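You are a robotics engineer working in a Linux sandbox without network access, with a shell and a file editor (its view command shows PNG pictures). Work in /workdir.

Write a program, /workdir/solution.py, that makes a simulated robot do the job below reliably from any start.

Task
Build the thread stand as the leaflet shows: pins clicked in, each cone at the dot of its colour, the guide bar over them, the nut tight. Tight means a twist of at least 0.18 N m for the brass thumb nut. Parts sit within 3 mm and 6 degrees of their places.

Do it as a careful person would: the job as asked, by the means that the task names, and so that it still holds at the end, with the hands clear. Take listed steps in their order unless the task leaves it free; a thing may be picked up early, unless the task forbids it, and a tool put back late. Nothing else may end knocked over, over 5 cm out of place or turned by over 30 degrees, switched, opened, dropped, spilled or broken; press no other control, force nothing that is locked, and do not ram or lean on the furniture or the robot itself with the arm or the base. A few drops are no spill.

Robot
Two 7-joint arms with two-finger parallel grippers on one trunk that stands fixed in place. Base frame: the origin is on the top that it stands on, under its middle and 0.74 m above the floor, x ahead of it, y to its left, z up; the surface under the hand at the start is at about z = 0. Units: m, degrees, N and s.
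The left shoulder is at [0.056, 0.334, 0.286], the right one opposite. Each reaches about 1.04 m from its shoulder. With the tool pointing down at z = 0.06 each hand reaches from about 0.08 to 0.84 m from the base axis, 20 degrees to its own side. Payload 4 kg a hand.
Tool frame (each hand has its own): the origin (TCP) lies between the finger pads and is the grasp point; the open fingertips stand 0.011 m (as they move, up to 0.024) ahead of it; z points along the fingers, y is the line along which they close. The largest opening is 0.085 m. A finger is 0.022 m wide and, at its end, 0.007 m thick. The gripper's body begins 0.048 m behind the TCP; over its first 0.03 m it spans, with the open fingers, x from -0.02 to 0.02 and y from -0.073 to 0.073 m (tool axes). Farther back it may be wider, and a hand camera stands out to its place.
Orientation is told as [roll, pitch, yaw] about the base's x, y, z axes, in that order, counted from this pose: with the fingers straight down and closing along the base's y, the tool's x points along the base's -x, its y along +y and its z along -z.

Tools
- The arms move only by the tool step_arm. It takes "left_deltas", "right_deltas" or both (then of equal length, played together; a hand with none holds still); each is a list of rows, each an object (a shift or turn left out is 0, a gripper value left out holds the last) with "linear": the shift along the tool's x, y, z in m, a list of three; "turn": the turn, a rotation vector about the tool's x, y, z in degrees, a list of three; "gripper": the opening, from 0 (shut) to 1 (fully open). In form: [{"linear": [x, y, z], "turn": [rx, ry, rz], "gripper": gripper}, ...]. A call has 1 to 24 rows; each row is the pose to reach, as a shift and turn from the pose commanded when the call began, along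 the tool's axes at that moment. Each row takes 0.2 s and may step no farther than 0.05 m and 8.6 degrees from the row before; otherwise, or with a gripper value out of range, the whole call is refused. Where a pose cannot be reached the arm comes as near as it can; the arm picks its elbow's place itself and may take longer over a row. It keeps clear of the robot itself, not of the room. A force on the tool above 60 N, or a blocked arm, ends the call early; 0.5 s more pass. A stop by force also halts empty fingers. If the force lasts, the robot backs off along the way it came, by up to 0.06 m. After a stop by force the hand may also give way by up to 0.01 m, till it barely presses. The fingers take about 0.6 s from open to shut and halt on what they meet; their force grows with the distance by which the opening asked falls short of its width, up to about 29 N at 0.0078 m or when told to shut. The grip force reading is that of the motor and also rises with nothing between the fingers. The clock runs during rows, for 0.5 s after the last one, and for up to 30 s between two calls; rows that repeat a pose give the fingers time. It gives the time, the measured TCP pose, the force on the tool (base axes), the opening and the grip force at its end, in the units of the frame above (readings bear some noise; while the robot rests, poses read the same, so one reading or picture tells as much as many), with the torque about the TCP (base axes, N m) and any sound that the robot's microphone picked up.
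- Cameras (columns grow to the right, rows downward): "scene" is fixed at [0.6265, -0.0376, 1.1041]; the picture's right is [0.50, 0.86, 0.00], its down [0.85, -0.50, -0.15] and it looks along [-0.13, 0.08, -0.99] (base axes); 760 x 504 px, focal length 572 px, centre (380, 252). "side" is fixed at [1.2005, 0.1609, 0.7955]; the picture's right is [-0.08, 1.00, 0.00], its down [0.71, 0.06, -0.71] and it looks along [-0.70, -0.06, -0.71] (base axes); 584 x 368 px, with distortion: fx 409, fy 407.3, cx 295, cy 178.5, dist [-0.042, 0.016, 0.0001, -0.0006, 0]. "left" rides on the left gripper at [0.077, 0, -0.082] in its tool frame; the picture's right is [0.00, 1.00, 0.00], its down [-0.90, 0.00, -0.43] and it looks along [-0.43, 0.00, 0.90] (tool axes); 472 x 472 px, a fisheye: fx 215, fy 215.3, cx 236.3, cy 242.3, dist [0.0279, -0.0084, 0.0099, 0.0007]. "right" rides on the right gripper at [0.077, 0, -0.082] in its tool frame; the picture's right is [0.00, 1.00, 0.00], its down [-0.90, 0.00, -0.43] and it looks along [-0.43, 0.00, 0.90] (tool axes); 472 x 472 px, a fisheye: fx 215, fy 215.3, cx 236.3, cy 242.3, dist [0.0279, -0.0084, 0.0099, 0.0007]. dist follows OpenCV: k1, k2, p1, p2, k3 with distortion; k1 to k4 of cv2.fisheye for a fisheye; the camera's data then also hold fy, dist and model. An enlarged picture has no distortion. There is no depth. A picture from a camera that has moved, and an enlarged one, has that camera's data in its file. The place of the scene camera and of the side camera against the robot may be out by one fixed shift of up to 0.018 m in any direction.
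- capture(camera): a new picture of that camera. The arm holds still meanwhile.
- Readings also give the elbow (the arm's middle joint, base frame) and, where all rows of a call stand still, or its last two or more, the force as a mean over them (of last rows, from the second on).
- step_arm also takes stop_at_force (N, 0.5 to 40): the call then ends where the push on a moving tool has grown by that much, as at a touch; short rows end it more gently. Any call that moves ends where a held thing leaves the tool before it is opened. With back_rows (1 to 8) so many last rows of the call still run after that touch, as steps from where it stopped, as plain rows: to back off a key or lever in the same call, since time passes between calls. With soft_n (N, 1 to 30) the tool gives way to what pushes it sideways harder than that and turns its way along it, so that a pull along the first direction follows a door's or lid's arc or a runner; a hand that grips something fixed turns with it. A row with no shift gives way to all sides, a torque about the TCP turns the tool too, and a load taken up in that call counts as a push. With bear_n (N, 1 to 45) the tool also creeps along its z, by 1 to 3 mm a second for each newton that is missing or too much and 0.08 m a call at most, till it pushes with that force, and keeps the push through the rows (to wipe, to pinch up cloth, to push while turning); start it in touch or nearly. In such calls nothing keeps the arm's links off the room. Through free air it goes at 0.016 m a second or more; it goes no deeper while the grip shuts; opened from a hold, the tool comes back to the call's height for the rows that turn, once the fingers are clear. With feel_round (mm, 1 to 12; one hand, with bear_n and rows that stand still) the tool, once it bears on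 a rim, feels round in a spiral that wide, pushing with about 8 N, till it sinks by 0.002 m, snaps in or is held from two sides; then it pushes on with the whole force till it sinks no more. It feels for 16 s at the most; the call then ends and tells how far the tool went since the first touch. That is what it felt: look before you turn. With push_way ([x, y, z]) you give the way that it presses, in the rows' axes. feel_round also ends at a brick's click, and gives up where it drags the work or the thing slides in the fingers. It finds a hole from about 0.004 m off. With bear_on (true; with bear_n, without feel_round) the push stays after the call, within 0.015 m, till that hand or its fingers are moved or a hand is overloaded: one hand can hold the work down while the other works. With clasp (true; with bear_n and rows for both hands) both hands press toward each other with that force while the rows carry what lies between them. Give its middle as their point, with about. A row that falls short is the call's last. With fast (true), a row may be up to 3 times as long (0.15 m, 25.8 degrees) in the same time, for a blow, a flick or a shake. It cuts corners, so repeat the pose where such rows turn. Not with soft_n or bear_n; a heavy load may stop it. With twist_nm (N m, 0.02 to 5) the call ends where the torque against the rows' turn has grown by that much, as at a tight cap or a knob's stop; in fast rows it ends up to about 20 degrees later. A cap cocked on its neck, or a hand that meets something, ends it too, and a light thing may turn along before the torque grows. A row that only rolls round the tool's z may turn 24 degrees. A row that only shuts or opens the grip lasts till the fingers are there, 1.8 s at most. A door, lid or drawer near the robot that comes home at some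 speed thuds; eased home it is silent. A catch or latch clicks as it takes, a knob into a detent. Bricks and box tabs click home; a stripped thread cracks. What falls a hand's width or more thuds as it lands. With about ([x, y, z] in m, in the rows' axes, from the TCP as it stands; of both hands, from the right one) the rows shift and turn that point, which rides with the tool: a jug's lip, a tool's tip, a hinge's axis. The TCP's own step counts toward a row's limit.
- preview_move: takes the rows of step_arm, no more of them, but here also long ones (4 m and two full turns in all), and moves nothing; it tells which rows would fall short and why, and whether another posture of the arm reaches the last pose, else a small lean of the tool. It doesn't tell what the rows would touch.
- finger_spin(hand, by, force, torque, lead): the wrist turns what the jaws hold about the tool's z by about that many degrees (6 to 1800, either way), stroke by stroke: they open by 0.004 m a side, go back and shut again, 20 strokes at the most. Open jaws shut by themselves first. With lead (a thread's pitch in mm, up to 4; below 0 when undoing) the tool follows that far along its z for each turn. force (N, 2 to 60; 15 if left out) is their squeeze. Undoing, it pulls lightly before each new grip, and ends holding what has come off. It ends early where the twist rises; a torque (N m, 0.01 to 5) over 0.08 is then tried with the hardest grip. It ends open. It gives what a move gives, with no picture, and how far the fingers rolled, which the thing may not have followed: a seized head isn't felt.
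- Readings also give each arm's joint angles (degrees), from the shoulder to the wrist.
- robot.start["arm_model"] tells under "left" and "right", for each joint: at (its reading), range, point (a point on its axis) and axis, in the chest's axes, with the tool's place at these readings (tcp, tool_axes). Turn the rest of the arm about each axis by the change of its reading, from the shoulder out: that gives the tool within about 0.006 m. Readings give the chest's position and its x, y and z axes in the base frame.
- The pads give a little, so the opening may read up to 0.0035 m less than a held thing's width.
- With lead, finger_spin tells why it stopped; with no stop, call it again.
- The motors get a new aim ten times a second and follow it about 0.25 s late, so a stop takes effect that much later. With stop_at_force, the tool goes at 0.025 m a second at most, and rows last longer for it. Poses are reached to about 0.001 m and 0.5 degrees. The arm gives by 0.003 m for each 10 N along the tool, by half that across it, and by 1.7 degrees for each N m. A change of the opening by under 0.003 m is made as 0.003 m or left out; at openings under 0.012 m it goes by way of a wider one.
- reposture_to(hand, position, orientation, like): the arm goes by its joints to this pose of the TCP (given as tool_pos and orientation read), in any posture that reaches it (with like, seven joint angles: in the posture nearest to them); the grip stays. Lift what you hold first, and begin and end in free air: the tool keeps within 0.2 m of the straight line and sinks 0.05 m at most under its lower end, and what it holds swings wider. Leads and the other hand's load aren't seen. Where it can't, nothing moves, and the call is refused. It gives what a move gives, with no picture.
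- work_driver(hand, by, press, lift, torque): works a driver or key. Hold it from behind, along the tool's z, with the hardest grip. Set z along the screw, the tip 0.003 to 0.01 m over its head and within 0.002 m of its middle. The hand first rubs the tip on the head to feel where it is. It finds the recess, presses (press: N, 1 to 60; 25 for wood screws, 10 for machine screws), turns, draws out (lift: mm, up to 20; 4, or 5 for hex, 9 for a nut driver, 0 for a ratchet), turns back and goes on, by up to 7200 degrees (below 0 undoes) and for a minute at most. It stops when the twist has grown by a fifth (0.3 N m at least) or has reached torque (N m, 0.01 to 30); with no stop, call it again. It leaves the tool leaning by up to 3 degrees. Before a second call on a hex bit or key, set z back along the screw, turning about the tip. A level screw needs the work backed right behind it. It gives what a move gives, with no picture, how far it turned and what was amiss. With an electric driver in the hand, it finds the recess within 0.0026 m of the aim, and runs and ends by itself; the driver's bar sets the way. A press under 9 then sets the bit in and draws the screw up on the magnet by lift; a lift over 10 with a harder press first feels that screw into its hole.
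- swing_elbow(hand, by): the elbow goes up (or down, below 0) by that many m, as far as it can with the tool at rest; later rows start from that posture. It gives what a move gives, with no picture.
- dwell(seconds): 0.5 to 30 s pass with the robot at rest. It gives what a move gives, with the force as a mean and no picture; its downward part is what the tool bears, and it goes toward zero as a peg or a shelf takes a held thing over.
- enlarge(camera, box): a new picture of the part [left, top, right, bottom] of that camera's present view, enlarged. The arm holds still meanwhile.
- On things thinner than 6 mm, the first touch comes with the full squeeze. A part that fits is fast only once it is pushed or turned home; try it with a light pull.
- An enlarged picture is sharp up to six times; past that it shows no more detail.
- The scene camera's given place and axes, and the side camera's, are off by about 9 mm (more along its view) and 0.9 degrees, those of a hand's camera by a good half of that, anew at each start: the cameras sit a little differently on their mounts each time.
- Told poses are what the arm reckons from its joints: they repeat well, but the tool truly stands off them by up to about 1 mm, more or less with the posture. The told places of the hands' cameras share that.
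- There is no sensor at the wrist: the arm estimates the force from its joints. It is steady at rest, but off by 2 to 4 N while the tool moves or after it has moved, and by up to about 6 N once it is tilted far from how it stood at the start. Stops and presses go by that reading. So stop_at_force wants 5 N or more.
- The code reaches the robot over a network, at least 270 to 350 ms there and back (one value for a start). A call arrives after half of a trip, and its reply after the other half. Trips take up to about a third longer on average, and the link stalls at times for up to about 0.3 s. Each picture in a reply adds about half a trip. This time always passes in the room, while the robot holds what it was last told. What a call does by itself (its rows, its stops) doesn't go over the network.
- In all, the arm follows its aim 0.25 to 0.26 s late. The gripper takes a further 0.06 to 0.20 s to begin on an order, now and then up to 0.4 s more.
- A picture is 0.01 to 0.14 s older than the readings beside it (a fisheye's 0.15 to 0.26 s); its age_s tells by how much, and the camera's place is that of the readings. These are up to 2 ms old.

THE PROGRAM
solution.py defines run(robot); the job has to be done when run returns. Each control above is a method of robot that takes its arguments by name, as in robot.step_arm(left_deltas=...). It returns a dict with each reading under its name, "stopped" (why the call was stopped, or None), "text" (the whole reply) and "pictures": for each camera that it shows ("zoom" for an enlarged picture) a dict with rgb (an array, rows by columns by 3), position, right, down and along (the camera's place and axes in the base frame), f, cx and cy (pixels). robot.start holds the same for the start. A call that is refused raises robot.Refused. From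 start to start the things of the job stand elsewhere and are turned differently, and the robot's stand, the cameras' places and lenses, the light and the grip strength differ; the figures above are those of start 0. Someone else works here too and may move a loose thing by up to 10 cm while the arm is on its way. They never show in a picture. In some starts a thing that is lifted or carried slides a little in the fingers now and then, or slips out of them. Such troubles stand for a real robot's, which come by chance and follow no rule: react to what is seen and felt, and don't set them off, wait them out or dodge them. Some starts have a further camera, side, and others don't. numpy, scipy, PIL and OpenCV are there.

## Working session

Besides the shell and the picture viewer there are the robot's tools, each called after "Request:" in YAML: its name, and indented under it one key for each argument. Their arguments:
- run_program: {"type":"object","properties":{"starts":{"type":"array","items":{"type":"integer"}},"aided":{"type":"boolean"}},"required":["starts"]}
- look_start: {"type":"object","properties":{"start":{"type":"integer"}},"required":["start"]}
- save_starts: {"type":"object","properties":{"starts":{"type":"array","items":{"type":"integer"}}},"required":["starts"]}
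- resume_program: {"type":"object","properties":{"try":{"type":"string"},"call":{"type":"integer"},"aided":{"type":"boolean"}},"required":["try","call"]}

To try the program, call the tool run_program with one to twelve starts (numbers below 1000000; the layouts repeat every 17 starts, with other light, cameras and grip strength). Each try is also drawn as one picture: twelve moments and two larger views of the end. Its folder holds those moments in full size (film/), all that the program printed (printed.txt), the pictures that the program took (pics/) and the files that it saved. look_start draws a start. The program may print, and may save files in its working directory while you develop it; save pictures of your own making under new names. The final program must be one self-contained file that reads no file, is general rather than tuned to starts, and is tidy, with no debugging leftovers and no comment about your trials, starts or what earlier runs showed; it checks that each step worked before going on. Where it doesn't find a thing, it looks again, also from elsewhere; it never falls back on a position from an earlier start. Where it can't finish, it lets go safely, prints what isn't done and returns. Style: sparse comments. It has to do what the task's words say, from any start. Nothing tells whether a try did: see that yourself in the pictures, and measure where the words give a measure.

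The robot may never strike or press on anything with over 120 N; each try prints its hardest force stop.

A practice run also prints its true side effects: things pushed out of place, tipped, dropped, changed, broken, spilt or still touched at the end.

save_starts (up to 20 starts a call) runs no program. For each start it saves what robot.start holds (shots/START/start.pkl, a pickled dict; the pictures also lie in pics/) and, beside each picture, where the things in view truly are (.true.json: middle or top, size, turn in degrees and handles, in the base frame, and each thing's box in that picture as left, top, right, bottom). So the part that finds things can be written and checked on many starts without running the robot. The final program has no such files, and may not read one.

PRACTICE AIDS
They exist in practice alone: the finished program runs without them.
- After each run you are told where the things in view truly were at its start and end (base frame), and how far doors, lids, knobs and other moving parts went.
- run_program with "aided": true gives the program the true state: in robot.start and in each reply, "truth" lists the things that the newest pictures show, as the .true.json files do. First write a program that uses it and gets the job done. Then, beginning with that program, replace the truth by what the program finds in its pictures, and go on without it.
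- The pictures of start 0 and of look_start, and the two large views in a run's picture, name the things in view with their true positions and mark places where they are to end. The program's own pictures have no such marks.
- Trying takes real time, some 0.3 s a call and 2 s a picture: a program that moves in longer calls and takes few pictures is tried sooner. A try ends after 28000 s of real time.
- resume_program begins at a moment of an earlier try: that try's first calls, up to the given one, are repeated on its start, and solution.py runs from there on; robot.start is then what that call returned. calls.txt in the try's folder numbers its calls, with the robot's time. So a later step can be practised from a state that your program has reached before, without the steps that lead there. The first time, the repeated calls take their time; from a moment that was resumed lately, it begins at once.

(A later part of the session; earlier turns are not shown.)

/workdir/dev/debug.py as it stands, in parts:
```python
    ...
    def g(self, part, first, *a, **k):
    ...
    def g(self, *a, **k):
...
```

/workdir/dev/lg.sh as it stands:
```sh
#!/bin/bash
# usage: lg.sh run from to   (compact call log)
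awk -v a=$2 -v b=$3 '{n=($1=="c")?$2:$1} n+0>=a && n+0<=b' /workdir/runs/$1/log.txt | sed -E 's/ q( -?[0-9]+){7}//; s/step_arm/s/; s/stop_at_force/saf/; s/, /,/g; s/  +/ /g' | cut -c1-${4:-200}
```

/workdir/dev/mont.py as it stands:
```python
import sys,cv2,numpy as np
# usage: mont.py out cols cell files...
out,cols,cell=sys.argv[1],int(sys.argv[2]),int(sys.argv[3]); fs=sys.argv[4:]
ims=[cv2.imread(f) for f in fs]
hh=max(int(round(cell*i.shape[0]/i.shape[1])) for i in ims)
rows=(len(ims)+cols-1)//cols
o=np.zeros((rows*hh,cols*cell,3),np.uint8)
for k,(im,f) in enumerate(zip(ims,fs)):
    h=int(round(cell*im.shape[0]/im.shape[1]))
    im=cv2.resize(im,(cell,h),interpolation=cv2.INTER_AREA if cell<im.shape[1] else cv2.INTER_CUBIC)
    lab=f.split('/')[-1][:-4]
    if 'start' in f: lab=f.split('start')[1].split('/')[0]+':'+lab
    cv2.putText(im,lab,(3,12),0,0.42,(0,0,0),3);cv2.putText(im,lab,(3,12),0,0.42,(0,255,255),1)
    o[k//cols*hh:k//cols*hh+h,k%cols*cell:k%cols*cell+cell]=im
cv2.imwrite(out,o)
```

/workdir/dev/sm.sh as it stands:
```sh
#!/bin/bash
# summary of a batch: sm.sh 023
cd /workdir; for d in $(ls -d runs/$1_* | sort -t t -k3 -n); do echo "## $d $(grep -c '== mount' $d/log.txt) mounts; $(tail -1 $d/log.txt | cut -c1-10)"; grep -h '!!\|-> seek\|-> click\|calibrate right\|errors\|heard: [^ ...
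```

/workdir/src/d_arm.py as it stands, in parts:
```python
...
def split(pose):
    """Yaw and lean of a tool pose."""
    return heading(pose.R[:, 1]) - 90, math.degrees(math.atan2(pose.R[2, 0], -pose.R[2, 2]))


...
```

```bash
cd /workdir && ls runs/023_start11 runs/023_start11/film | head -80; cat runs/023_start11/printed.txt; dev/lg.sh 023_start11 140 175 200; ls shots/0 shots/0/pics; cat shots/0/pics/*scene.true.json | head -c 3500
```

```text
runs/023_start11:
calls.txt
film
film.png
log.txt
pics
printed.txt
solution.py
state0028.pkl
state0055.pkl
state0080.pkl
state0107.pkl
state0132.pkl
state0154.pkl
state0164.pkl
state0199.pkl
state0235.pkl
v004_spot_fin_base.jpg
v004_spot_fin_cone.jpg
v004_spot_fin_guid.jpg
v004_spot_fin_nut.jpg
v004_spot_fin_pin .jpg
v005_spot_fin_cone.jpg
v005_spot_fin_guid.jpg
v005_spot_fin_pin .jpg
v006_spot_fin_cone.jpg
v010_calibrate_fin_base.jpg
v010_calibrate_fit_base.jpg
v012_calibrate_fin_base.jpg
v012_calibrate_fit_base.jpg
v014_calibrate_fin_base.jpg
v014_calibrate_fit_base.jpg
v018_calibrate_fin_base.jpg
v018_calibrate_fit_base.jpg
v022_calibrate_fin_base.jpg
v022_calibrate_fit_base.jpg
v024_calibrate_fin_base.jpg
v024_calibrate_fit_base.jpg
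v026_calibrate_fin_base.jpg
v026_calibrate_fit_base.jpg
v028_calibrate_fin_base.jpg
v028_calibrate_fit_base.jpg
v032_refind_fin_pin .jpg
v033_sight_fit_pin.jpg
v036_fetch_fit_pin.jpg
v041_fit_base_fit_base.jpg
v042_gauge_bes_pin.jpg
v042_gauge_fit_pin.jpg
v055_inspect_bes_pin.jpg
v058_refind_fin_pin .jpg
v059_sight_fit_pin.jpg
v062_fetch_fit_pin.jpg
v069_fit_base_fit_base.jpg
v070_gauge_bes_pin.jpg
v070_gauge_fit_pin.jpg
v080_inspect_bes_pin.jpg
v083_refind_fin_pin .jpg
v084_sight_fit_pin.jpg
v087_fetch_fit_pin.jpg
v093_fit_base_fit_base.jpg
v094_gauge_bes_pin.jpg
v094_gauge_fit_pin.jpg
v107_inspect_bes_pin.jpg
v112_refind_fin_cone.jpg
v115_fetch_fit_cone.jpg
v122_fit_base_fit_base.jpg
v123_survey_host_bes_pin.jpg
v124_gauge_bes_cone.jpg
v124_gauge_fit_cone.jpg
v132_inspect_bes_cone.jpg
v134_refind_fin_cone.jpg
v137_fetch_fit_cone.jpg
v141_fit_base_fit_base.jpg
v142_survey_host_bes_pin.jpg
v143_gauge_bes_cone.jpg
v143_gauge_fit_cone.jpg
v154_inspect_bes_cone.jpg
v158_refind_fin_cone.jpg
v161_fetch_fit_cone.jpg
v168_refind_fin_cone.jpg
Trying again: the cone holder slipped out of the fingers.
Trying again: the cone holder is nowhere to be seen.
Trying again: the cone holder is nowhere to be seen.
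Not finished: the cone holder could not be fitted
 c 140 s l 15 [0.3614,0.0838,0.1606] [-0.3,-11.6,161.6] F [0.2,0.0,1.0] Tz 0.12 o 0.0355 38 
141 294s fit_base fit base [ 0.03 0.49 -0.19] [-0. -0. -0.01] sup 0.79 seen 0.72
142 294s survey_host best_of pin [0.02 0.01 0. ] [ 0.05 0.41 -0. ] sup 0.95 seen 0.73
143 294s gauge fit cone holder [-0.02 0.68 -0.15] [ 0.16 -0.02 0. ] sup 0.78 seen 0.78
143 294s gauge best_of cone holder [-0.02 0.65 -0.13] [0.15 0. 0. ] sup 0.8 seen 0.77
 c 144 s l 3 [0.3766,0.126,0.1534] [-0.2,-11.6,161.6] F [0.3,-1.7,0.5] Tz -0.3 o 0.0355 38 
 c 145 s l 1 [0.3766,0.1257,0.1427] [0.1,-11.9,161.5] F [-0.6,-0.3,-0.2] Tz 0.02 o 0.0355 37 
 c 146 s l 2 [0.3768,0.1254,0.1374] [0.1,-11.9,161.5] F [-0.5,0.2,0.6] Tz -0.07 o 0.0355 38 
 c 147 s l 6 {'saf': 9} [0.3771,0.125,0.1344] [0.1,-11.9,161.5] F [-0.8,0.3,1.2] Tz 0.09 o 0.0355 38 ['stopped in row 6 (left hand): FORCE']
 c 148 s l 1 [0.3772,0.1251,0.1376] [0.1,-11.8,161.5] F [-1.1,0.0,-0.2] Tz -0.15 o 0.0355 38 
 c 149 s l 1 [0.3756,0.1255,0.1382] [-0.3,-11.5,161.6] F [-0.4,0.4,-1.1] Tz -0.14 o 0.0355 38 
 c 150 s l 6 {'saf': 9} [0.3758,0.1252,0.1304] [-0.3,-11.5,161.6] F [0.1,-1.2,1.5] Tz -0.02 o 0.0355 38 
 c 151 s l 19 {'saf': 10} [0.3752,0.1256,0.0585] [-0.3,-11.5,161.6] F [0.4,-0.1,4.2] Tz -0.05 o 0.0355 38 
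151 310s entered [-0.47 0.35 -0.47] 0.4 F [ 0.4 -0.1 4.2]
 c 152 s l 2 [0.3751,0.1258,0.0572] [-0.3,-11.5,161.6] F [0.7,-1.0,1.5] Tz -0.06 o 0.0585 0 
 c 153 s l 4 [0.3752,0.1256,0.1371] [-0.2,-11.5,161.6] F [-0.6,0.1,-1.4] Tz -0.13 o 0.0585 0 
154 313s inspect best_of cone holder [ 0.07 -0.26 0.27] [0.11 0.36 0. ] sup 0.85 seen 0.78
154 313s == mount cone holder
154 313s plan left [20. 0.] [489.21 67.69 0. ]
 c 155 s l 24 [0.4892,0.0679,0.1169] [0.1,0.2,20.3] F [-0.6,-0.3,1.7] Tz 0.06 o 0.0585 0 
 c 156 swing_elb l 0 {'by': 0.3} [0.4893,0.0676,0.1179] [0.1,0.2,19.9] F [0.0,-0.4,0.5] Tz 0.0 o 0.0585 0 ['left hand out of reach,approached as far as the arm can: row 1']
 c 157 s l 1 [0.4892,0.0676,0.1179] [0.1,-0.3,20.3] F [-0.2,-0.5,-0.2] Tz -0.17 o 0.0585 0 
158 324s refind find cone holder [ 0.5 -2.4 0.2] -0.0 sup 0.92 seen 0.9
 c 159 s l 1 [0.4902,0.0653,0.1031] [0.0,0.1,19.9] F [-0.3,-0.8,0.9] Tz -0.11 o 0.0585 0 
 c 160 s l 14 {'saf': 10} [0.4897,0.0654,0.0375] [0.0,0.1,19.9] F [-0.5,0.0,1.8] Tz 0.08 o 0.0585 0 
161 329s fetch fit cone holder [0.11 0.18 0.29] [ 0.23 -0.15 -0. ] sup 0.89 seen 0.88
 c 162 s l 2 [0.4899,0.0653,0.0376] [0.0,0.1,19.8] F [-0.4,-0.1,2.2] Tz 0.07 o 0.0335 38 
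 c 163 s l 3 [0.4894,0.0655,0.0679] [0.0,0.1,19.9] F [-0.7,-1.1,-1.3] Tz -0.07 o 0.0335 38 
 c 164 s l 24 [0.4764,0.0922,0.1378] [0.1,0.4,110.4] F [-0.6,-1.0,-0.4] Tz -0.25 o 0.0132 3 ['heard: thud','stopped in row 16 (left hand): the held thing left the tool']
164 336s !! TROUBLE in bring the cone holder slipped out of the fingers
164 336s -> recover cone holder
 c 165 s l 2 [0.4763,0.0922,0.1378] [0.1,0.4,110.5] F [-0.2,-1.3,-0.3] Tz -0.23 o 0.0585 0 
 c 166 s l 5 [0.4759,0.0923,0.218] [0.1,0.5,110.5] F [-0.3,-0.2,-0.9] Tz -0.16 o 0.0585 0 
166 340s plan left [-240. 0.] [476.36 91.96 0. ]
 c 167 s l 6 [0.4768,0.0923,0.1176] [0.1,-0.2,120.0] F [-1.1,-1.4,0.2] Tz 0.15 o 0.0585 0 
168 343s refind find cone holder [10.18 -3.29 0.09] -0.0 sup 0.16 seen 0.9
168 343s -> seek cone holder
169 343s spot find cone holder [399.45 7.52 0. ] -0.0 sup 0.36 seen 1.0
169 343s spot find cone holder [508.85 152.92 -0.06] -0.0 sup 0.24 seen 0.91
169 343s spot find cone holder [496.19 111.53 0.02] 0.0 sup 0.17 seen 0.99
169 343s spot find cone holder [477.02 99.01 -0.1 ] 0.0 sup 0.16 seen 1.0
 c 170 s l 10 [0.4737,0.1045,0.3853] [-0.2,22.2,100.4] F [-1.8,0.2,-0.8] Tz -0.14 o 0.0853 0 
171 347s spot find cone holder [337.11 175.65 0.12] 0.0 sup 0.49 seen 0.43
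171 347s spot find cone holder [333.04 177.79 0.01] 0.0 sup 0.35 seen 0.43
171 347s spot find cone holder [403.61 18.6 -0.28] -0.0 sup 0.34 seen 1.0
171 347s spot find cone holder [406.85 96.8 -0.05] -0.0 sup 0.28 seen 0.72
 c 172 s l 7 [0.4734,0.1044,0.4205] [0.0,0.1,100.5] F [-1.4,-0.6,-0.9] Tz -0.12 o 0.0853 0 
 c 173 reposture l 0 [0.2888,0.6581,0.4395] [-0.1,-0.2,-125.2] F [-0.6,-2.0,0.1] Tz -0.4 o 0.0853 0 
174 355s spot find cone holder [200.16 -16.16 0.31] 0.0 sup 0.22 seen 0.85
175 355s spot find cone holder [ 93.73 -122.02 -0.05] 0.0 sup 0.35 seen 0.84
175 355s spot find cone holder [327.91 175.98 -0.06] -0.0 sup 0.3 seen 0.43
175 355s spot find cone holder [402.47 93.61 0.21] -0.0 sup 0.28 seen 0.73
175 355s spot find cone holder [331.72 171.58 -0.08] 0.0 sup 0.27 seen 0.43
shots/0:
pics
start.pkl

shots/0/pics:
000_left.json
000_left.png
000_left.true.json
000_right.json
000_right.png
000_right.true.json
000_scene.json
000_scene.png
000_scene.true.json
000_side.json
000_side.png
000_side.true.json
{"time_s": 0.0, "things": [{"name": "thread stand base", "centre": [0.371, 0.191, 0.024], "size": [0.236, 0.134, 0.048], "yaw": 160.0, "tilt": 0, "foot_top_z": [0.0, 0.048], "box": [373, 106, 462, 233]}, {"name": "cone holder", "centre": [0.467, -0.033, 0.025], "size": [0.052, 0.052, 0.05], "yaw": -41.0, "tilt": 0, "foot_top_z": [0.0, 0.05], "box": [329, 253, 355, 280]}, {"name": "red thread cone", "centre": [0.694, 0.425, 0.053], "size": [0.058, 0.055, 0.105], "yaw": 64.0, "tilt": 0, "foot_top_z": [0.0, 0.105], "box": [590, 234, 633, 266]}, {"name": "cone holder", "centre": [0.687, 0.234, 0.025], "size": [0.052, 0.052, 0.05], "yaw": 174.0, "tilt": 0, "foot_top_z": [0.0, 0.05], "box": [504, 283, 532, 310]}, {"name": "yellow thread cone", "centre": [0.424, 0.378, 0.053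], "size": [0.058, 0.055, 0.105], "yaw": 50.0, "tilt": 0, "foot_top_z": [0.0, 0.105], "box": [497, 122, 532, 160]}, {"name": "cone holder", "centre": [0.791, 0.291, 0.025], "size": [0.052, 0.052, 0.05], "yaw": 64.0, "tilt": 0, "foot_top_z": [0.0, 0.05], "box": [558, 316, 587, 343]}, {"name": "blue thread cone", "centre": [0.536, 0.278, 0.053], "size": [0.058, 0.055, 0.105], "yaw": 39.0, "tilt": 0, "foot_top_z": [0.0, 0.105], "box": [483, 199, 517, 233]}, {"name": "square mast", "centre": [0.363, -0.12, 0.127], "size": [0.014, 0.014, 0.245], "yaw": 40.0, "tilt": 0, "foot_top_z": [0.004, 0.249], "box": [246, 215, 280, 245]}, {"name": "thread guide bar", "centre": [0.224, -0.007, 0.019], "size": [0.176, 0.084, 0.01], "yaw": 55.0, "tilt": 0, "foot_top_z": [0.014, 0.024], "box": [287, 131, 336, 178]}, {"name": "spool pin", "centre": [0.25, -0.215, 0.051], "size": [0.01, 0.01, 0.09], "yaw": 40.0, "tilt": 0, "foot_top_z": [0.006, 0.096], "box": [190, 204, 207, 217]}, {"name": "spool pin", "centre": [0.286, -0.185, 0.051], "size": [0.01, 0.01, 0.09], "yaw": 40.0, "tilt": 0, "foot_top_z": [0.006, 0.096], "box": [214, 213, 230, 226]}, {"name": "spool pin", "centre": [0.322, -0.154, 0.051], "size": [0.01, 0.01, 0.09], "yaw": 40.0, "tilt": 0, "foot_top_z": [0.006, 0.096], "box": [238, 222, 252, 234]}, {"name": "brass thumb nut", "centre": [0.414, -0.073, 0.008], "size": [0.028, 0.028, 0.015], "yaw": -39.0, "tilt": 0, "foot_top_z": [0.0, 0.015], "box": [303, 245, 318, 260]}, {"name": "pin block", "centre": [0.308, -0.167, 0.013], "size": [0.2, 0.07, 0.026], "yaw": 40.0, "tilt": 0, "foot_top_z": [0.0, 0.026], "box": [186, 194, 297, 264]}, {"name": "wooden rest", "centre": [0.23, -0.012, 0.007], "size": [0.122, 0.094, 0.014], "yaw": 55.0, "tilt": 0, "foot_top_z": [0.0, 0.014], "box": [285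, 134, 322, 185]}, {"name": "black thread cone", "centre": [0.612, 0.35, 0.053], "size": [0.058, 0.055, 0.105], "yaw": 45.0, "tilt": 0, "foot_top_z": [0.0, 0.105], "box": [534, 215, 573, 248]}]}
```

View /workdir/runs/023_start11/film.png

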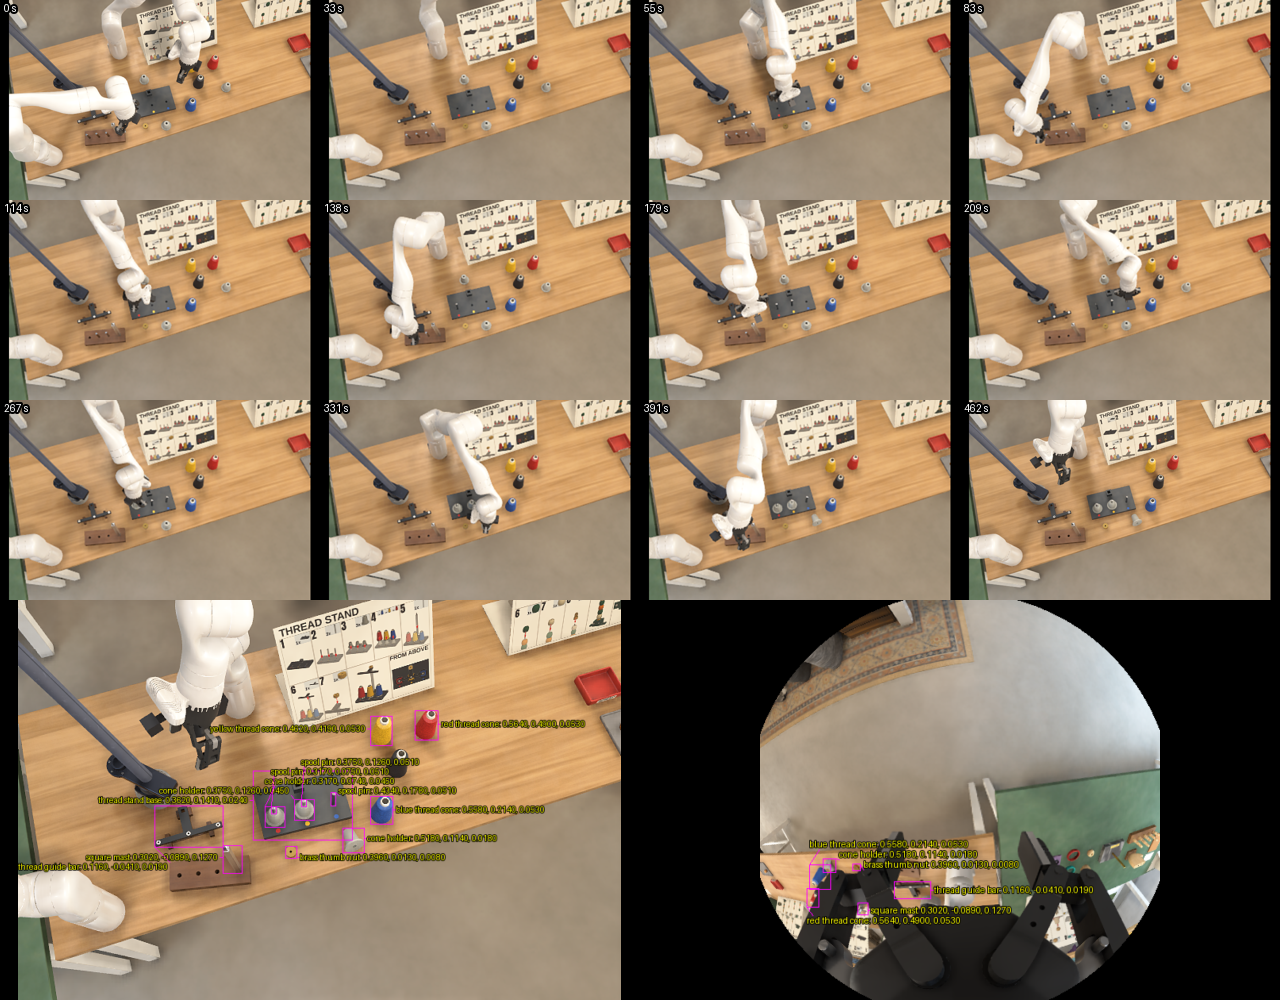

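```bash
cd /workdir && dev/sm.sh 023 170; for d in runs/01[3-6]_*; do grep -H 'left the tool\|thud' $d/log.txt | cut -c1-200; done
```

```text
## runs/023_start10 12 mounts;   c 315 re
305 766s errors -0.429 -1.956 -1.976
313 786s errors 0.747 -1.068 -1.303
## runs/023_start11 6 mounts; 237 461s !
 c 164 step_arm l 24 [0.4764, 0.0922, 0.1378] [0.1, 0.4, 110.4] F [-0.6, -1.0, -0.4] Tz -0.25 o 0.0132 3 ['heard: thud', 'stopped in row 16 (left hand): the held thing le
164 336s !! TROUBLE in bring the cone holder slipped out of the fingers
168 343s -> seek cone holder
199 396s !! TROUBLE in seek the cone holder is nowhere to be seen
204 405s -> seek cone holder
235 458s !! TROUBLE in seek the cone holder is nowhere to be seen
237 461s !! TROUBLE in mount the cone holder could not be fitted
## runs/023_start12 12 mounts;   c 358 re
52 128s -> seek pin block
318 606s !! TROUBLE in fetch the nut is not between the fingers
322 611s -> seek nut
356 843s errors -0.582 0.626 -2.415
## runs/023_start13 11 mounts; 320 639s !
77 180s !! TROUBLE in enter the left arm did not get there
116 254s -> calibrate right
 c 252 step_arm l 11 [0.5271, 0.2588, 0.1737] [-0.1, 0.1, 58.6] F [0.6, 0.3, -0.7] Tz -0.03 o 0.0053 2 ['stopped in row 6 (left hand): the held thing left the tool']
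252 521s !! TROUBLE in bring the blue cone slipped out of the fingers
256 527s -> seek blue cone
302 610s !! TROUBLE in fetch the fingers did not close on the guide bar
310 622s !! TROUBLE in fetch the fingers did not close on the guide bar
318 635s !! TROUBLE in fetch the fingers did not close on the guide bar
320 639s !! TROUBLE in mount the guide bar could not be fitted
## runs/023_start15 11 mounts; 270 510s !
252 482s !! TROUBLE in fetch the fingers did not close on the guide bar
260 495s !! TROUBLE in fetch the fingers did not close on the guide bar
268 507s !! TROUBLE in fetch the fingers did not close on the guide bar
270 510s !! TROUBLE in mount the guide bar could not be fitted
## runs/023_start17 12 mounts;   c 337 re
30 84s -> seek pin block
33 89s -> seek pin block
58 133s -> seek pin block
61 137s -> seek pin block
335 807s errors -0.267 0.248 -2.39
## runs/023_start18 12 mounts;   c 341 re
116 237s !! TROUBLE in fetch the cone holder is not between the fingers
120 243s -> seek cone holder
339 823s errors -0.402 -0.445 -1.943
## runs/023_start19 12 mounts;   c 350 re
49 124s -> seek pin block
239 470s !! TROUBLE in fetch this is no blue cone
292 556s !! TROUBLE in fetch the fingers did not close on the guide bar
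348 821s errors -0.466 -1.298 -1.262
## runs/023_start20 4 mounts; 119 237s !
108 220s !! TROUBLE in bring the cone holder can't be made out in the hand
113 227s !! TROUBLE in bring the cone holder can't be made out in the hand
118 233s !! TROUBLE in bring the cone holder can't be made out in the hand
119 237s !! TROUBLE in mount the cone holder could not be fitted
## runs/023_start21 12 mounts;   c 379 re
141 290s !! TROUBLE in fetch the cone holder is not between the fingers
145 296s -> seek cone holder
210 429s !! TROUBLE in enter the cone holder did not go in
319 647s !! TROUBLE in fetch the fingers did not close on the guide bar
377 918s errors -0.546 0.439 -2.647grep: runs/014_start2/log.txt: No such file or directory
```

```bash
cd /workdir && python3 - <<'E'
import re,glob
# grip force dips while holding
for f in sorted(glob.glob('runs/023_*/log.txt')+glob.glob('runs/015_*/log.txt')):
    cur=''
    prev=None
    for l in open(f):
        m=re.search(r'== mount (.*)',l)
        if m: cur=m[1].strip()
        m=re.search(r'gauge (fit|best_of) (.*?) \[(.*?)\] \[(.*?)\] sup (\S+)',l)
        if m and m[1]=='best_of':
            d=[float(x) for x in m[3].split()]; r=[float(x) for x in m[4].split()]
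            if max(map(abs,d))>1.6 or max(map(abs,r))>1.6 or float(m[5])<0.6: print(f[5:-8],l.split()[0],m[2],d,r,m[5])
E
```

```text
015_start6 70 pin [-0.05, -0.5, -1.89] [1.22, -0.09, -0.01] 0.76
015_start8 117 cone holder [-2.25, -0.01, -0.82] [-0.38, 0.31, 0.0] 0.66
023_start11 70 pin [-0.52, 0.71, -0.04] [6.41, 1.47, -0.03] 0.59
023_start13 70 pin [1.96, -9.75, -14.84] [-11.39, -2.87, 0.03] 0.55
023_start13 82 pin [0.19, -9.49, -3.44] [-3.97, -0.37, 0.03] 0.91
023_start13 197 cone holder [-2.25, -1.43, 0.36] [-1.24, 1.49, 0.02] 0.86
023_start13 288 mast [0.37, 0.3, -2.2] [0.04, -0.24, -0.23] 0.95
023_start15 192 cone [-1.64, 0.82, -0.04] [-0.15, 0.12, 0.0] 0.95
023_start17 149 cone holder [-0.45, 2.55, 0.49] [1.98, 0.14, -0.01] 0.78
023_start17 314 nut [-0.19, -2.08, -1.49] [-1.53, 0.47, 0.0] 0.92
023_start18 132 cone holder [3.11, -1.02, 1.06] [-0.57, -0.99, 0.0] 0.71
023_start19 66 pin [-1.48, -0.6, -4.82] [1.94, -2.38, -0.03] 0.71
023_start19 91 pin [-1.54, -0.25, -4.92] [0.89, -3.04, 0.0] 0.73
023_start19 114 pin [-1.12, 0.8, -4.27] [-2.25, -5.52, -0.02] 0.72
023_start19 161 cone holder [-2.91, -4.82, -3.23] [-4.09, 1.97, 0.04] 0.52
023_start19 205 cone [-1.81, 0.35, -4.14] [0.4, 1.3, -0.0] 0.8
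023_start20 108 cone holder [0.45, -0.39, -14.91] [4.54, 3.73, -0.05] 0.35
023_start20 113 cone holder [1.02, -1.01, -16.81] [2.45, 1.43, -0.01] 0.32
023_start20 118 cone holder [-0.01, 0.04, -16.46] [6.33, 5.4, -0.0] 0.34
023_start21 44 pin [0.03, -1.21, -3.9] [1.57, 0.25, -0.02] 0.77
023_start21 69 pin [-0.05, 0.49, -1.69] [-0.39, 0.16, 0.0] 0.81
023_start21 91 pin [-1.5, 1.2, -2.52] [-1.96, -2.32, -0.01] 0.85
023_start21 162 cone holder [-0.65, 1.49, -0.1] [2.22, 0.3, -0.01] 0.76
023_start21 356 nut [-0.55, -2.06, -2.03] [-1.35, 0.12, -0.0] 0.94
```

```bash
cd /workdir && cat > dev/pk.py <<'E'
import re,glob,sys,numpy as np
from scipy.spatial.transform import Rotation as Ro
np.set_printoptions(precision=1,suppress=True,floatmode='fixed')
want=sys.argv[1]
for pat in sys.argv[2:]:
  for f in sorted(glob.glob(f'runs/{pat}*/log.txt')):
    cur=''; pecks=[]; g=None; pre=None; host=None
    for l in open(f):
        m=re.search(r'== mount (.*)',l)
        if m: cur=m[1].strip()
        m=re.search(r'(gauge|fetch|survey_host) (fit|best_of) (.*?) \[(.*?)\] \[(.*?)\] sup (\S+)',l)
        if m:
            v=(np.array(m[4].split(),float),np.array(m[5].split(),float),m[6])
            if m[1]=='gauge': g=v; pecks=[]
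            elif m[1]=='fetch': pre=v
            else: host=v
        m=re.search(r"c \d+ step_arm . \d+ \{'stop_at_force': 9\} \[(.*?)\] \[(.*?)\]",l)
        if m: pecks.append((np.array(eval(m[1])),np.array(eval(m[2]))))
        m=re.search(r'(\d+) \d+s +entered \[(.*?)\] (\S+)',l)
        if m and (cur==want or want=='cone' and cur.endswith(' cone')):
            o=pecks[0][1]; R=Ro.from_euler('z',o[2],degrees=True).as_matrix()
            e=np.array(m[2].split(),float)
            print(f[5:-8].replace('_start',':'),m[1],'lean',round(o[1]),'n',len(pecks),'gauge',g[0]@R,g[1][:2]@R[:2,:2],g[2],'in',e@R)
E
python3 dev/pk.py 'cone holder' 023; python3 dev/pk.py pin 023;
```

```text
023:10 119 lean 0 n 1 gauge [-1.7 -0.1  0.7] [-0.3  1.1] 0.74 in [ 0.2  0.1 -0.5]
023:10 142 lean 0 n 1 gauge [-0.7  0.1  0.4] [-0.0 -0.2] 0.83 in [ 0.6 -0.1 -0.4]
023:10 164 lean -24 n 1 gauge [-1.6  0.2  0.5] [ 1.1 -0.6] 0.88 in [-0.1 -0.6  0.3]
023:11 129 lean 0 n 1 gauge [ 0.2 -0.4  0.1] [-0.1 -0.0] 0.81 in [ 0.1 -0.0 -0.5]
023:11 151 lean -12 n 2 gauge [ 0.2 -0.6 -0.1] [-0.1 -0.0] 0.8 in [ 0.6 -0.2 -0.5]
023:12 166 lean -12 n 1 gauge [ 0.1 -0.1  0.1] [ 0.0 -0.1] 0.82 in [ 0.6  0.1 -0.6]
023:12 188 lean 0 n 1 gauge [ 0.0 -0.2  0.1] [-0.2 -0.1] 0.88 in [ 0.1 -0.3 -0.3]
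023:12 208 lean 0 n 1 gauge [-0.1 -0.5  0.3] [-0.8 -0.5] 0.82 in [ 0.3 -0.1 -0.1]
023:13 157 lean 0 n 1 gauge [ 0.3 -0.2 -0.2] [-0.1  0.1] 0.8 in [ 0.0  0.2 -0.3]
023:13 181 lean -25 n 1 gauge [ 0.7 -0.4 -0.9] [ 0.2 -0.2] 0.75 in [ 0.2 -0.2 -0.8]
023:13 202 lean 1 n 1 gauge [-2.6 -0.4  0.4] [-0.5  1.9] 0.86 in [-0.1 -0.3 -0.0]
023:15 113 lean 0 n 1 gauge [ 0.2 -0.2 -0.2] [-0.2  0.1] 0.93 in [ 0.3  0.0 -0.1]
023:15 136 lean -25 n 2 gauge [ 1.8 -0.1 -0.3] [ 0.3 -0.2] 0.85 in [ 1.3 -0.2  0.0]
023:15 159 lean 0 n 1 gauge [ 0.2 -0.2 -0.6] [-0.1  0.3] 0.73 in [ 0.3  0.1 -0.5]
023:17 129 lean -1 n 1 gauge [-1.7 -0.2  0.4] [-0.3  1.5] 0.83 in [ 0.1 -0.1  0.4]
023:17 154 lean 1 n 1 gauge [-2.6  0.0  0.5] [0.2 2.0] 0.78 in [ 0.4 -0.0  0.4]
023:17 178 lean -25 n 2 gauge [ 0.5  0.2 -0.4] [0.0 0.1] 0.78 in [ 1.0  0.8 -0.2]
023:18 162 lean -13 n 8 gauge [-3.3  0.1  1.1] [0.3 1.1] 0.71 in [-2.4 -0.7  0.9]
023:18 184 lean 12 n 1 gauge [-0.2  0.2 -0.2] [0.0 0.0] 0.78 in [ 0.3 -0.3 -0.2]
023:18 204 lean 0 n 1 gauge [ 0.0  0.1 -0.6] [-0.1  0.2] 0.8 in [-0.2  0.1 -0.4]
023:19 144 lean 0 n 1 gauge [-0.4 -0.3 -0.3] [ 0.0 -0.0] 0.8 in [ 0.5 -0.0 -0.5]
023:19 166 lean 25 n 1 gauge [ 5.6  0.5 -3.2] [ 0.8 -4.5] 0.52 in [-0.1 -0.2 -0.1]
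023:19 190 lean 1 n 1 gauge [ 0.1 -0.2 -0.3] [ 0.1 -0.1] 0.77 in [ 0.3 -0.1  0.1]
023:21 130 lean 0 n 1 gauge [ 0.9 -0.4 -1.1] [-0.3 -0.1] 0.84 in [ 0.5  0.2 -0.1]
023:21 167 lean 0 n 1 gauge [-1.6 -0.3 -0.1] [0.3 2.2] 0.76 in [ 0.2 -0.1  0.8]
023:21 221 lean -1 n 1 gauge [-0.7 -0.5 -0.0] [-0.6  1.1] 0.7 in [-0.3  0.1 -0.0]
023:10 46 lean 0 n 1 gauge [-0.3  0.5  0.1] [0.4 0.2] 0.73 in [ 0.0 -0.3  3.7]
023:10 68 lean 0 n 1 gauge [-0.3  0.2  0.1] [0.2 0.2] 0.71 in [0.2 0.1 2.5]
023:10 94 lean -25 n 2 gauge [-0.2  0.1 -0.0] [-0.0  0.6] 0.76 in [-0.0 -0.6  1.6]
023:11 50 lean 0 n 2 gauge [-0.3 -0.3 -0.0] [0.0 0.1] 0.75 in [ 0.2 -0.5  2.3]
023:11 75 lean 0 n 1 gauge [-0.8 -0.4 -0.0] [-0.2  6.6] 0.59 in [ 0.1 -0.0  2.5]
023:11 102 lean 0 n 2 gauge [-0.1 -0.4  0.7] [ 0.0 -0.2] 0.8 in [ 0.2 -0.0  2.8]
023:12 100 lean 0 n 1 gauge [-0.4 -0.0  0.1] [0.1 0.0] 0.75 in [-0.3 -0.1  3.6]
023:12 123 lean 0 n 1 gauge [-0.9  0.0  1.2] [ 0.0 -0.3] 0.78 in [0.0 0.1 3.2]
023:12 145 lean 0 n 1 gauge [-0.0 -0.1 -0.9] [0.1 0.5] 0.86 in [-0.0 -0.4  3.5]
023:13 46 lean 0 n 1 gauge [-0.5 -0.2 -0.0] [0.4 0.0] 0.85 in [ 0.4 -0.4  2.0]
023:13 87 lean 16 n 1 gauge [ 9.4  1.0 -3.4] [ 0.7 -3.9] 0.91 in [0.4 0.3 1.9]
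023:13 109 lean 0 n 1 gauge [-0.3 -0.2 -0.1] [0.0 0.3] 0.9 in [-0.5  0.3  3.0]
023:15 45 lean 0 n 1 gauge [-0.7 -0.2  0.9] [-0.2 -0.4] 0.8 in [-1.6 -0.1  2.6]
023:15 68 lean 0 n 1 gauge [ 0.2 -0.0 -1.1] [0.2 0.2] 0.87 in [-0.2 -0.2  1.8]
023:15 90 lean 0 n 1 gauge [ 0.0 -0.2 -0.2] [-0.0  0.0] 0.77 in [-0.2  0.0  3.0]
023:17 51 lean 0 n 1 gauge [-0.9 -0.0  0.1] [0.1 0.2] 0.77 in [ 0.0 -0.5  3.0]
023:17 79 lean 0 n 1 gauge [-0.7  0.1  0.3] [0.2 0.1] 0.77 in [0.3 0.1 2.3]
023:17 103 lean -25 n 1 gauge [ 0.5 -0.0 -0.2] [ 0.1 -0.1] 0.82 in [0.4 0.5 2.2]
023:18 56 lean 0 n 4 gauge [-0.2  0.2  0.1] [0.2 0.0] 0.78 in [-0.4  0.5  2.0]
023:18 80 lean 0 n 1 gauge [-0.3 -0.1  0.1] [-0.1  0.2] 0.77 in [-0.1  0.0  3.6]
023:18 106 lean -12 n 1 gauge [-0.3  0.2 -0.9] [0.1 0.8] 0.76 in [ 0.2 -0.1  3.9]
023:19 71 lean 0 n 1 gauge [ 1.6 -0.3 -4.8] [-0.2  3.1] 0.71 in [0.5 0.0 2.2]
023:19 96 lean -1 n 1 gauge [ 1.6 -0.1 -4.9] [-0.1  3.2] 0.73 in [0.4 0.4 2.4]
023:19 119 lean -12 n 1 gauge [ 1.4 -0.2 -4.3] [-0.4  5.9] 0.72 in [ 0.1 -0.1  3.7]
023:20 45 lean 0 n 1 gauge [-0.3 -0.2 -1.0] [ 0.1 -0.0] 0.86 in [-0.2  0.0  1.3]
023:20 67 lean 0 n 1 gauge [-0.3 -0.1  0.2] [0.3 0.1] 0.79 in [-0.2 -0.5  3.6]
023:20 91 lean 0 n 1 gauge [-0.4 -0.2 -0.1] [0.0 0.3] 0.78 in [ 0.1 -0.1  3.0]
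023:21 49 lean 0 n 1 gauge [ 1.2 -0.3 -3.9] [0.1 1.6] 0.77 in [ 0.3 -0.1  3.1]
023:21 74 lean 0 n 1 gauge [ 0.5 -0.1 -1.7] [0.2 0.3] 0.81 in [-0.1  0.2  2.0]
023:21 105 lean -25 n 4 gauge [ 1.9 -0.1 -2.5] [0.2 3.0] 0.85 in [-0.1  0.8  3.6]
```

```bash
cd /workdir && dev/lg.sh 023_start17 27 36 150; dev/lg.sh 023_start17 56 66 150 | grep -v ' c '; dev/lg.sh 023_start12 49 58 150| grep -v ' c '; dev/lg.sh 023_start19 46 56 150| grep -v ' c '; ls runs/023_start17/v0{2[89],3[0-6]}* runs/023_start12/v05[0-5]* runs/023_start19/v0{4[7-9],5[0-3]}*
```

```text
 c 27 s l 20 [0.2573,-0.2166,0.1641] [-0.3,-0.1,40.7] F [-0.3,0.1,1.0] Tz 0.02 o 0.0328 0 
 c 28 swing_elb l 0 {'by': 0.3} [0.2572,-0.2167,0.1644] [-0.3,-0.1,40.7] F [-0.4,-0.2,0.9] Tz 0.05 o 0.0328 0 ['left hand out of reach,approached as f
 c 29 s l 1 [0.2574,-0.2169,0.1645] [0.4,0.3,40.7] F [-1.0,-0.3,1.3] Tz -0.04 o 0.0328 0 
30 84s refind find pin block [-10.29 4.32 0.1 ] 40.2 sup 0.57 seen 0.66
30 84s -> seek pin block
31 84s spot find pin block [ 313.33 -166.83 -2.92] 40.6 sup 0.79 seen 0.86
31 84s spot find pin block [ 315.82 -164.39 -3.88] 40.7 sup 0.7 seen 0.86
31 84s spot find pin block [ 324.58 -157.18 -2.86] 40.7 sup 0.68 seen 0.85
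31 84s spot find pin block [ 333.07 -150.32 -1.53] 40.7 sup 0.65 seen 0.85
31 84s gen best_of pin [-2.08 -0.55 -0.01] [0. 0.01 0. ] sup 0.4 seen 0.69
31 84s gen best_of pin [-0.26 -1.12 0.01] [-0.12 0.02 -0. ] sup 0.77 seen 0.69
31 84s gen best_of pin [-0.16 -1.11 -0. ] [-0.03 -0.01 0. ] sup 0.81 seen 0.69
31 84s gen best_of mast [-0.93 -0.89 0.02] [-0.09 0.04 -0. ] sup 0.94 seen 0.63
31 84s gen best_of pin [-0.23 -1.36 0.01] [-0.21 0.15 -0. ] sup 0.36 seen 0.69
31 84s gen best_of pin [ 1.91 -0.8 0.01] [-0.03 0. 0. ] sup 0.22 seen 0.69
31 84s gen best_of pin [0.35 0.62 0.03] [-0.01 -0.04 0. ] sup 0.25 seen 0.69
31 84s gen best_of mast [ 1.58 -1.58 -0.02] [0.07 0.04 0. ] sup 0.21 seen 0.63
31 84s at pin block [ 313.33 -166.83 0. ] 41 tilt 0
31 84s plan left [41. 0.] [ 256.4 -215.66 6. ]
 c 32 s l 5 [0.2565,-0.2156,0.1639] [0.0,0.0,40.7] F [-0.9,0.7,-0.1] Tz -0.14 o 0.0328 0 
33 89s refind find pin block [-9.04 3.62 -0.32] 40.1 sup 0.61 seen 0.66
33 89s -> seek pin block
34 89s spot find pin block [ 313.09 -166.86 -3.83] 40.6 sup 0.82 seen 0.86
34 89s spot find pin block [ 316.9 -163.88 -2.86] 40.6 sup 0.74 seen 0.86
34 89s spot find pin block [ 330.15 -152.85 -1.78] 40.6 sup 0.64 seen 0.85
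34 89s spot find pin block [ 333.61 -150.05 -1.15] 40.6 sup 0.64 seen 0.85
34 89s gen best_of pin [-1.71 -0.91 0.02] [ 0.04 -0.04 0. ] sup 0.29 seen 0.69
34 89s gen best_of pin [-0.12 -1.13 -0. ] [-0.09 0.03 0. ] sup 0.77 seen 0.69
34 89s gen best_of pin [-0.02 -1.28 -0.02] [-0.14 0.08 0. ] sup 0.75 seen 0.69
34 89s gen best_of mast [-0.72 -0.84 0.02] [-0.07 0.05 -0. ] sup 0.9 seen 0.63
34 89s gen best_of pin [-3.29 1.56 0.02] [-0.08 0.04 0. ] sup 0.49 seen 0.69
34 89s gen best_of pin [-3.07 2.12 -0.03] [-0.01 0.05 0. ] sup 0.26 seen 0.69
34 89s gen best_of pin [ 2.43 -0.14 0.03] [ 0.01 -0.05 0. ] sup 0.25 seen 0.69
34 89s gen best_of mast [ 3.97 -2.3 -0. ] [ 0.07 -0.02 -0. ] sup 0.22 seen 0.63
34 89s at pin block [ 313.09 -166.86 0. ] 41 tilt 0
34 89s plan left [41. 0.] [ 256.16 -215.69 6. ]
 c 35 s l 5 [0.2564,-0.2157,0.1639] [0.0,0.0,40.7] F [-1.0,0.6,-0.1] Tz -0.14 o 0.0328 0 
36 94s refind find pin block [-5.36 -0.33 -0.73] 40.2 sup 0.92 seen 0.62
56 126s inspect best_of pin [0.06 0.08 1.39] [0.04 0.64 0. ] sup 0.92 seen 0.73
56 126s == mount pin
56 126s plan left [40. 0.] [ 286.35 -185.28 6. ]
58 133s refind find pin block [ 11.95 -16.23 -0.07] 37.4 sup 0.31 seen 0.67
58 133s -> seek pin block
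59 133s spot find pin block [ 313.95 -167.74 1.59] 40.6 sup 0.83 seen 0.86
59 133s spot find pin block [ 336.64 -194.06 0.68] 45.5 sup 0.58 seen 0.85
59 133s spot find pin block [ 398.6 -130.75 0.54] 45.5 sup 0.52 seen 0.83
59 133s spot find pin block [428.73 -99.64 -0.78] 45.6 sup 0.5 seen 0.81
59 133s gen best_of pin [ 4.22 -1.83 -0.01] [ 0.01 0.01 -0. ] sup 0.4 seen 0.69
59 133s gen best_of pin [-1. -0.25 0.02] [-0.12 0.02 0. ] sup 0.73 seen 0.69
59 133s gen best_of mast [-1.57 0. 0.03] [-0.09 0.04 -0. ] sup 0.9 seen 0.63
59 133s gen best_of pin [-3.56 2.93 0.06] [-0.04 -0.06 -0. ] sup 0.23 seen 0.69
59 133s gen best_of pin [ 0.51 1.07 -0.04] [ 0.04 0.04 -0. ] sup 0.23 seen 0.69
59 133s gen best_of mast [ 6.27 -0.17 -0.05] [0.24 0.06 0. ] sup 0.25 seen 0.63
59 133s at pin block [ 313.95 -167.74 0. ] 41 tilt 0
59 133s plan left [41. 0.] [ 292.7 -185.97 6. ]
61 137s refind find pin block [16.71 19.51 0.08] 40.2 sup 0.6 seen 0.64
61 137s -> seek pin block
62 137s spot find pin block [ 312.94 -167.53 -1.56] 40.6 sup 0.79 seen 0.86
62 137s spot find pin block [ 337.9 -192.94 1.56] 45.5 sup 0.57 seen 0.85
62 137s spot find pin block [ 318.38 -172.42 3.22] 40.6 sup 0.56 seen 0.86
62 137s spot find pin block [429.46 -98.84 -0.99] 45.7 sup 0.55 seen 0.81
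62 137s gen best_of pin [ 4.78 -1.73 -0.02] [ 0.11 -0.03 0. ] sup 0.4 seen 0.69
62 137s gen best_of pin [ 0.61 -0.57 -0.01] [-0.04 0.01 0. ] sup 0.78 seen 0.69
62 137s gen best_of mast [-0.41 -0.24 0.04] [-0.1 0.01 -0. ] sup 0.9 seen 0.63
62 137s gen best_of pin [0.05 1.3 0. ] [ 0. 0. -0.] sup 0.27 seen 0.69
62 137s gen best_of pin [ 0.93 1.41 -0.03] [ 0.1 -0.01 -0. ] sup 0.21 seen 0.69
62 137s gen best_of mast [-4.14 1.63 0. ] [ 0.05 -0.02 0. ] sup 0.21 seen 0.63
62 137s at pin block [ 312.94 -167.53 0. ] 41 tilt 0
62 137s plan left [41. 0.] [ 291.68 -185.76 6. ]
64 142s refind find pin block [-5.19 0.31 -0.33] 40.2 sup 0.94 seen 0.67
65 142s sight fit pin [ 0.07 0.36 -0.31] [ 0.24 -0.19 0. ] sup 0.97 seen 0.69
52 128s refind find pin block [-17.52 -12.7 0.19] 26.9 sup 0.33 seen 0.65
52 128s -> seek pin block
53 128s spot find pin block [ 323.13 -186.95 -1.34] 44.7 sup 0.44 seen 0.88
53 128s spot find pin block [ 316.47 -292. -0.12] 44.8 sup 0.35 seen 0.8
53 128s spot find pin block [ 331.96 -276.6 -0.23] 44.8 sup 0.35 seen 0.85
53 128s spot find pin block [ 343.43 -265.19 -0.05] 44.8 sup 0.35 seen 0.85
55 132s spot find pin block [ 287.45 -223.39 -7.62] 45.0 sup 0.58 seen 0.76
55 132s spot find pin block [ 298.22 -212.22 -5.57] 45.0 sup 0.54 seen 0.78
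55 132s spot find pin block [ 321.2 -188.8 -3.18] 44.9 sup 0.52 seen 0.81
55 132s spot find pin block [ 256.13 -254.63 -7.23] 45.0 sup 0.52 seen 0.78
58 142s spot find pin block [289.07 439.33 -0.37] 44.8 sup 0.68 seen 0.55
58 142s spot find pin block [412.82 129.78 0.03] 52.2 sup 0.53 seen 0.79
58 142s spot find pin block [362.28 169.88 -0.09] 51.5 sup 0.53 seen 0.73
58 142s spot find pin block [385.22 198.67 0.01] 51.5 sup 0.48 seen 0.72
49 124s refind find pin block [22.44 3.89 -0.03] 32.9 sup 0.55 seen 0.59
49 124s -> seek pin block
50 124s spot find pin block [ 353.64 -138.97 -4.5 ] 32.1 sup 0.97 seen 0.82
50 124s spot find pin block [ 362.32 -133.7 -3.16] 32.1 sup 0.79 seen 0.81
50 124s spot find pin block [ 402.97 -184.32 -4.16] 43.9 sup 0.53 seen 0.79
50 124s spot find pin block [ 395.49 -191.84 -2.34] 43.9 sup 0.53 seen 0.79
52 128s spot find pin block [ 357.56 -137.54 0.18] 33.1 sup 0.98 seen 0.74
52 128s spot find pin block [ 352.42 -140.93 1.14] 33.1 sup 0.86 seen 0.73
52 128s spot find pin block [ 361.74 -134.86 0.97] 33.1 sup 0.74 seen 0.74
52 128s spot find pin block [ 345.53 -145.43 1.19] 33.1 sup 0.74 seen 0.73
52 128s gen best_of pin [-0.14 1.07 -0.02] [ 0.16 0.05 -0. ] sup 0.58 seen 0.69
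52 128s gen best_of pin [-0.17 -1.18 0.01] [-0.09 0.08 -0. ] sup 0.59 seen 0.69
52 128s gen best_of pin [-0.12 -0.12 -0. ] [ 0. -0.01 -0. ] sup 0.74 seen 0.69
52 128s gen best_of mast [-0.03 0.03 -0.03] [ 0.12 0.05 -0. ] sup 0.92 seen 0.63
52 128s gen best_of pin [ 1.25 -1.75 0.01] [0.01 0.02 0. ] sup 0.25 seen 0.69
52 128s gen best_of pin [-1.89 0.58 -0.01] [0.06 0.01 0. ] sup 0.15 seen 0.69
52 128s gen best_of pin [-3.36 -0.59 -0. ] [-0.02 0.03 0. ] sup 0.15 seen 0.69
52 128s gen best_of mast [-2.62 -4.65 0.02] [-0.04 0.07 -0. ] sup 0.44 seen 0.51
52 128s at pin block [ 357.56 -137.54 0. ] 33 tilt 0
52 128s plan left [33. 0.] [ 294.74 -178.51 6. ]
54 132s refind find pin block [-0.02 -0.82 0.43] 33.2 sup 0.99 seen 0.64
55 132s sight fit pin [0.24 0.38 0.14] [ 0.15 -0.07 -0. ] sup 0.96 seen 0.69
runs/023_start12/v052_refind_fin_pin .jpg
runs/023_start12/v053_spot_fin_pin .jpg
runs/023_start12/v055_spot_fin_pin .jpg
runs/023_start17/v030_refind_fin_pin .jpg
runs/023_start17/v031_spot_fin_pin .jpg
runs/023_start17/v033_refind_fin_pin .jpg
runs/023_start17/v034_spot_fin_pin .jpg
runs/023_start17/v036_refind_fin_pin .jpg
runs/023_start19/v049_refind_fin_pin .jpg
runs/023_start19/v050_spot_fin_pin .jpg
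runs/023_start19/v052_spot_fin_pin .jpgls: cannot access 'runs/023_start17/v02[89]*': No such file or directory
```

```bash
cd /workdir && python3 dev/mont.py tmp/m.png 3 420 runs/023_start17/v030_refind* runs/023_start17/v058_refind* runs/023_start17/v061_refind* runs/023_start12/v052_refind* runs/023_start12/v053_spot* runs/023_start12/v055_spot*
```

```text
(no output)
```

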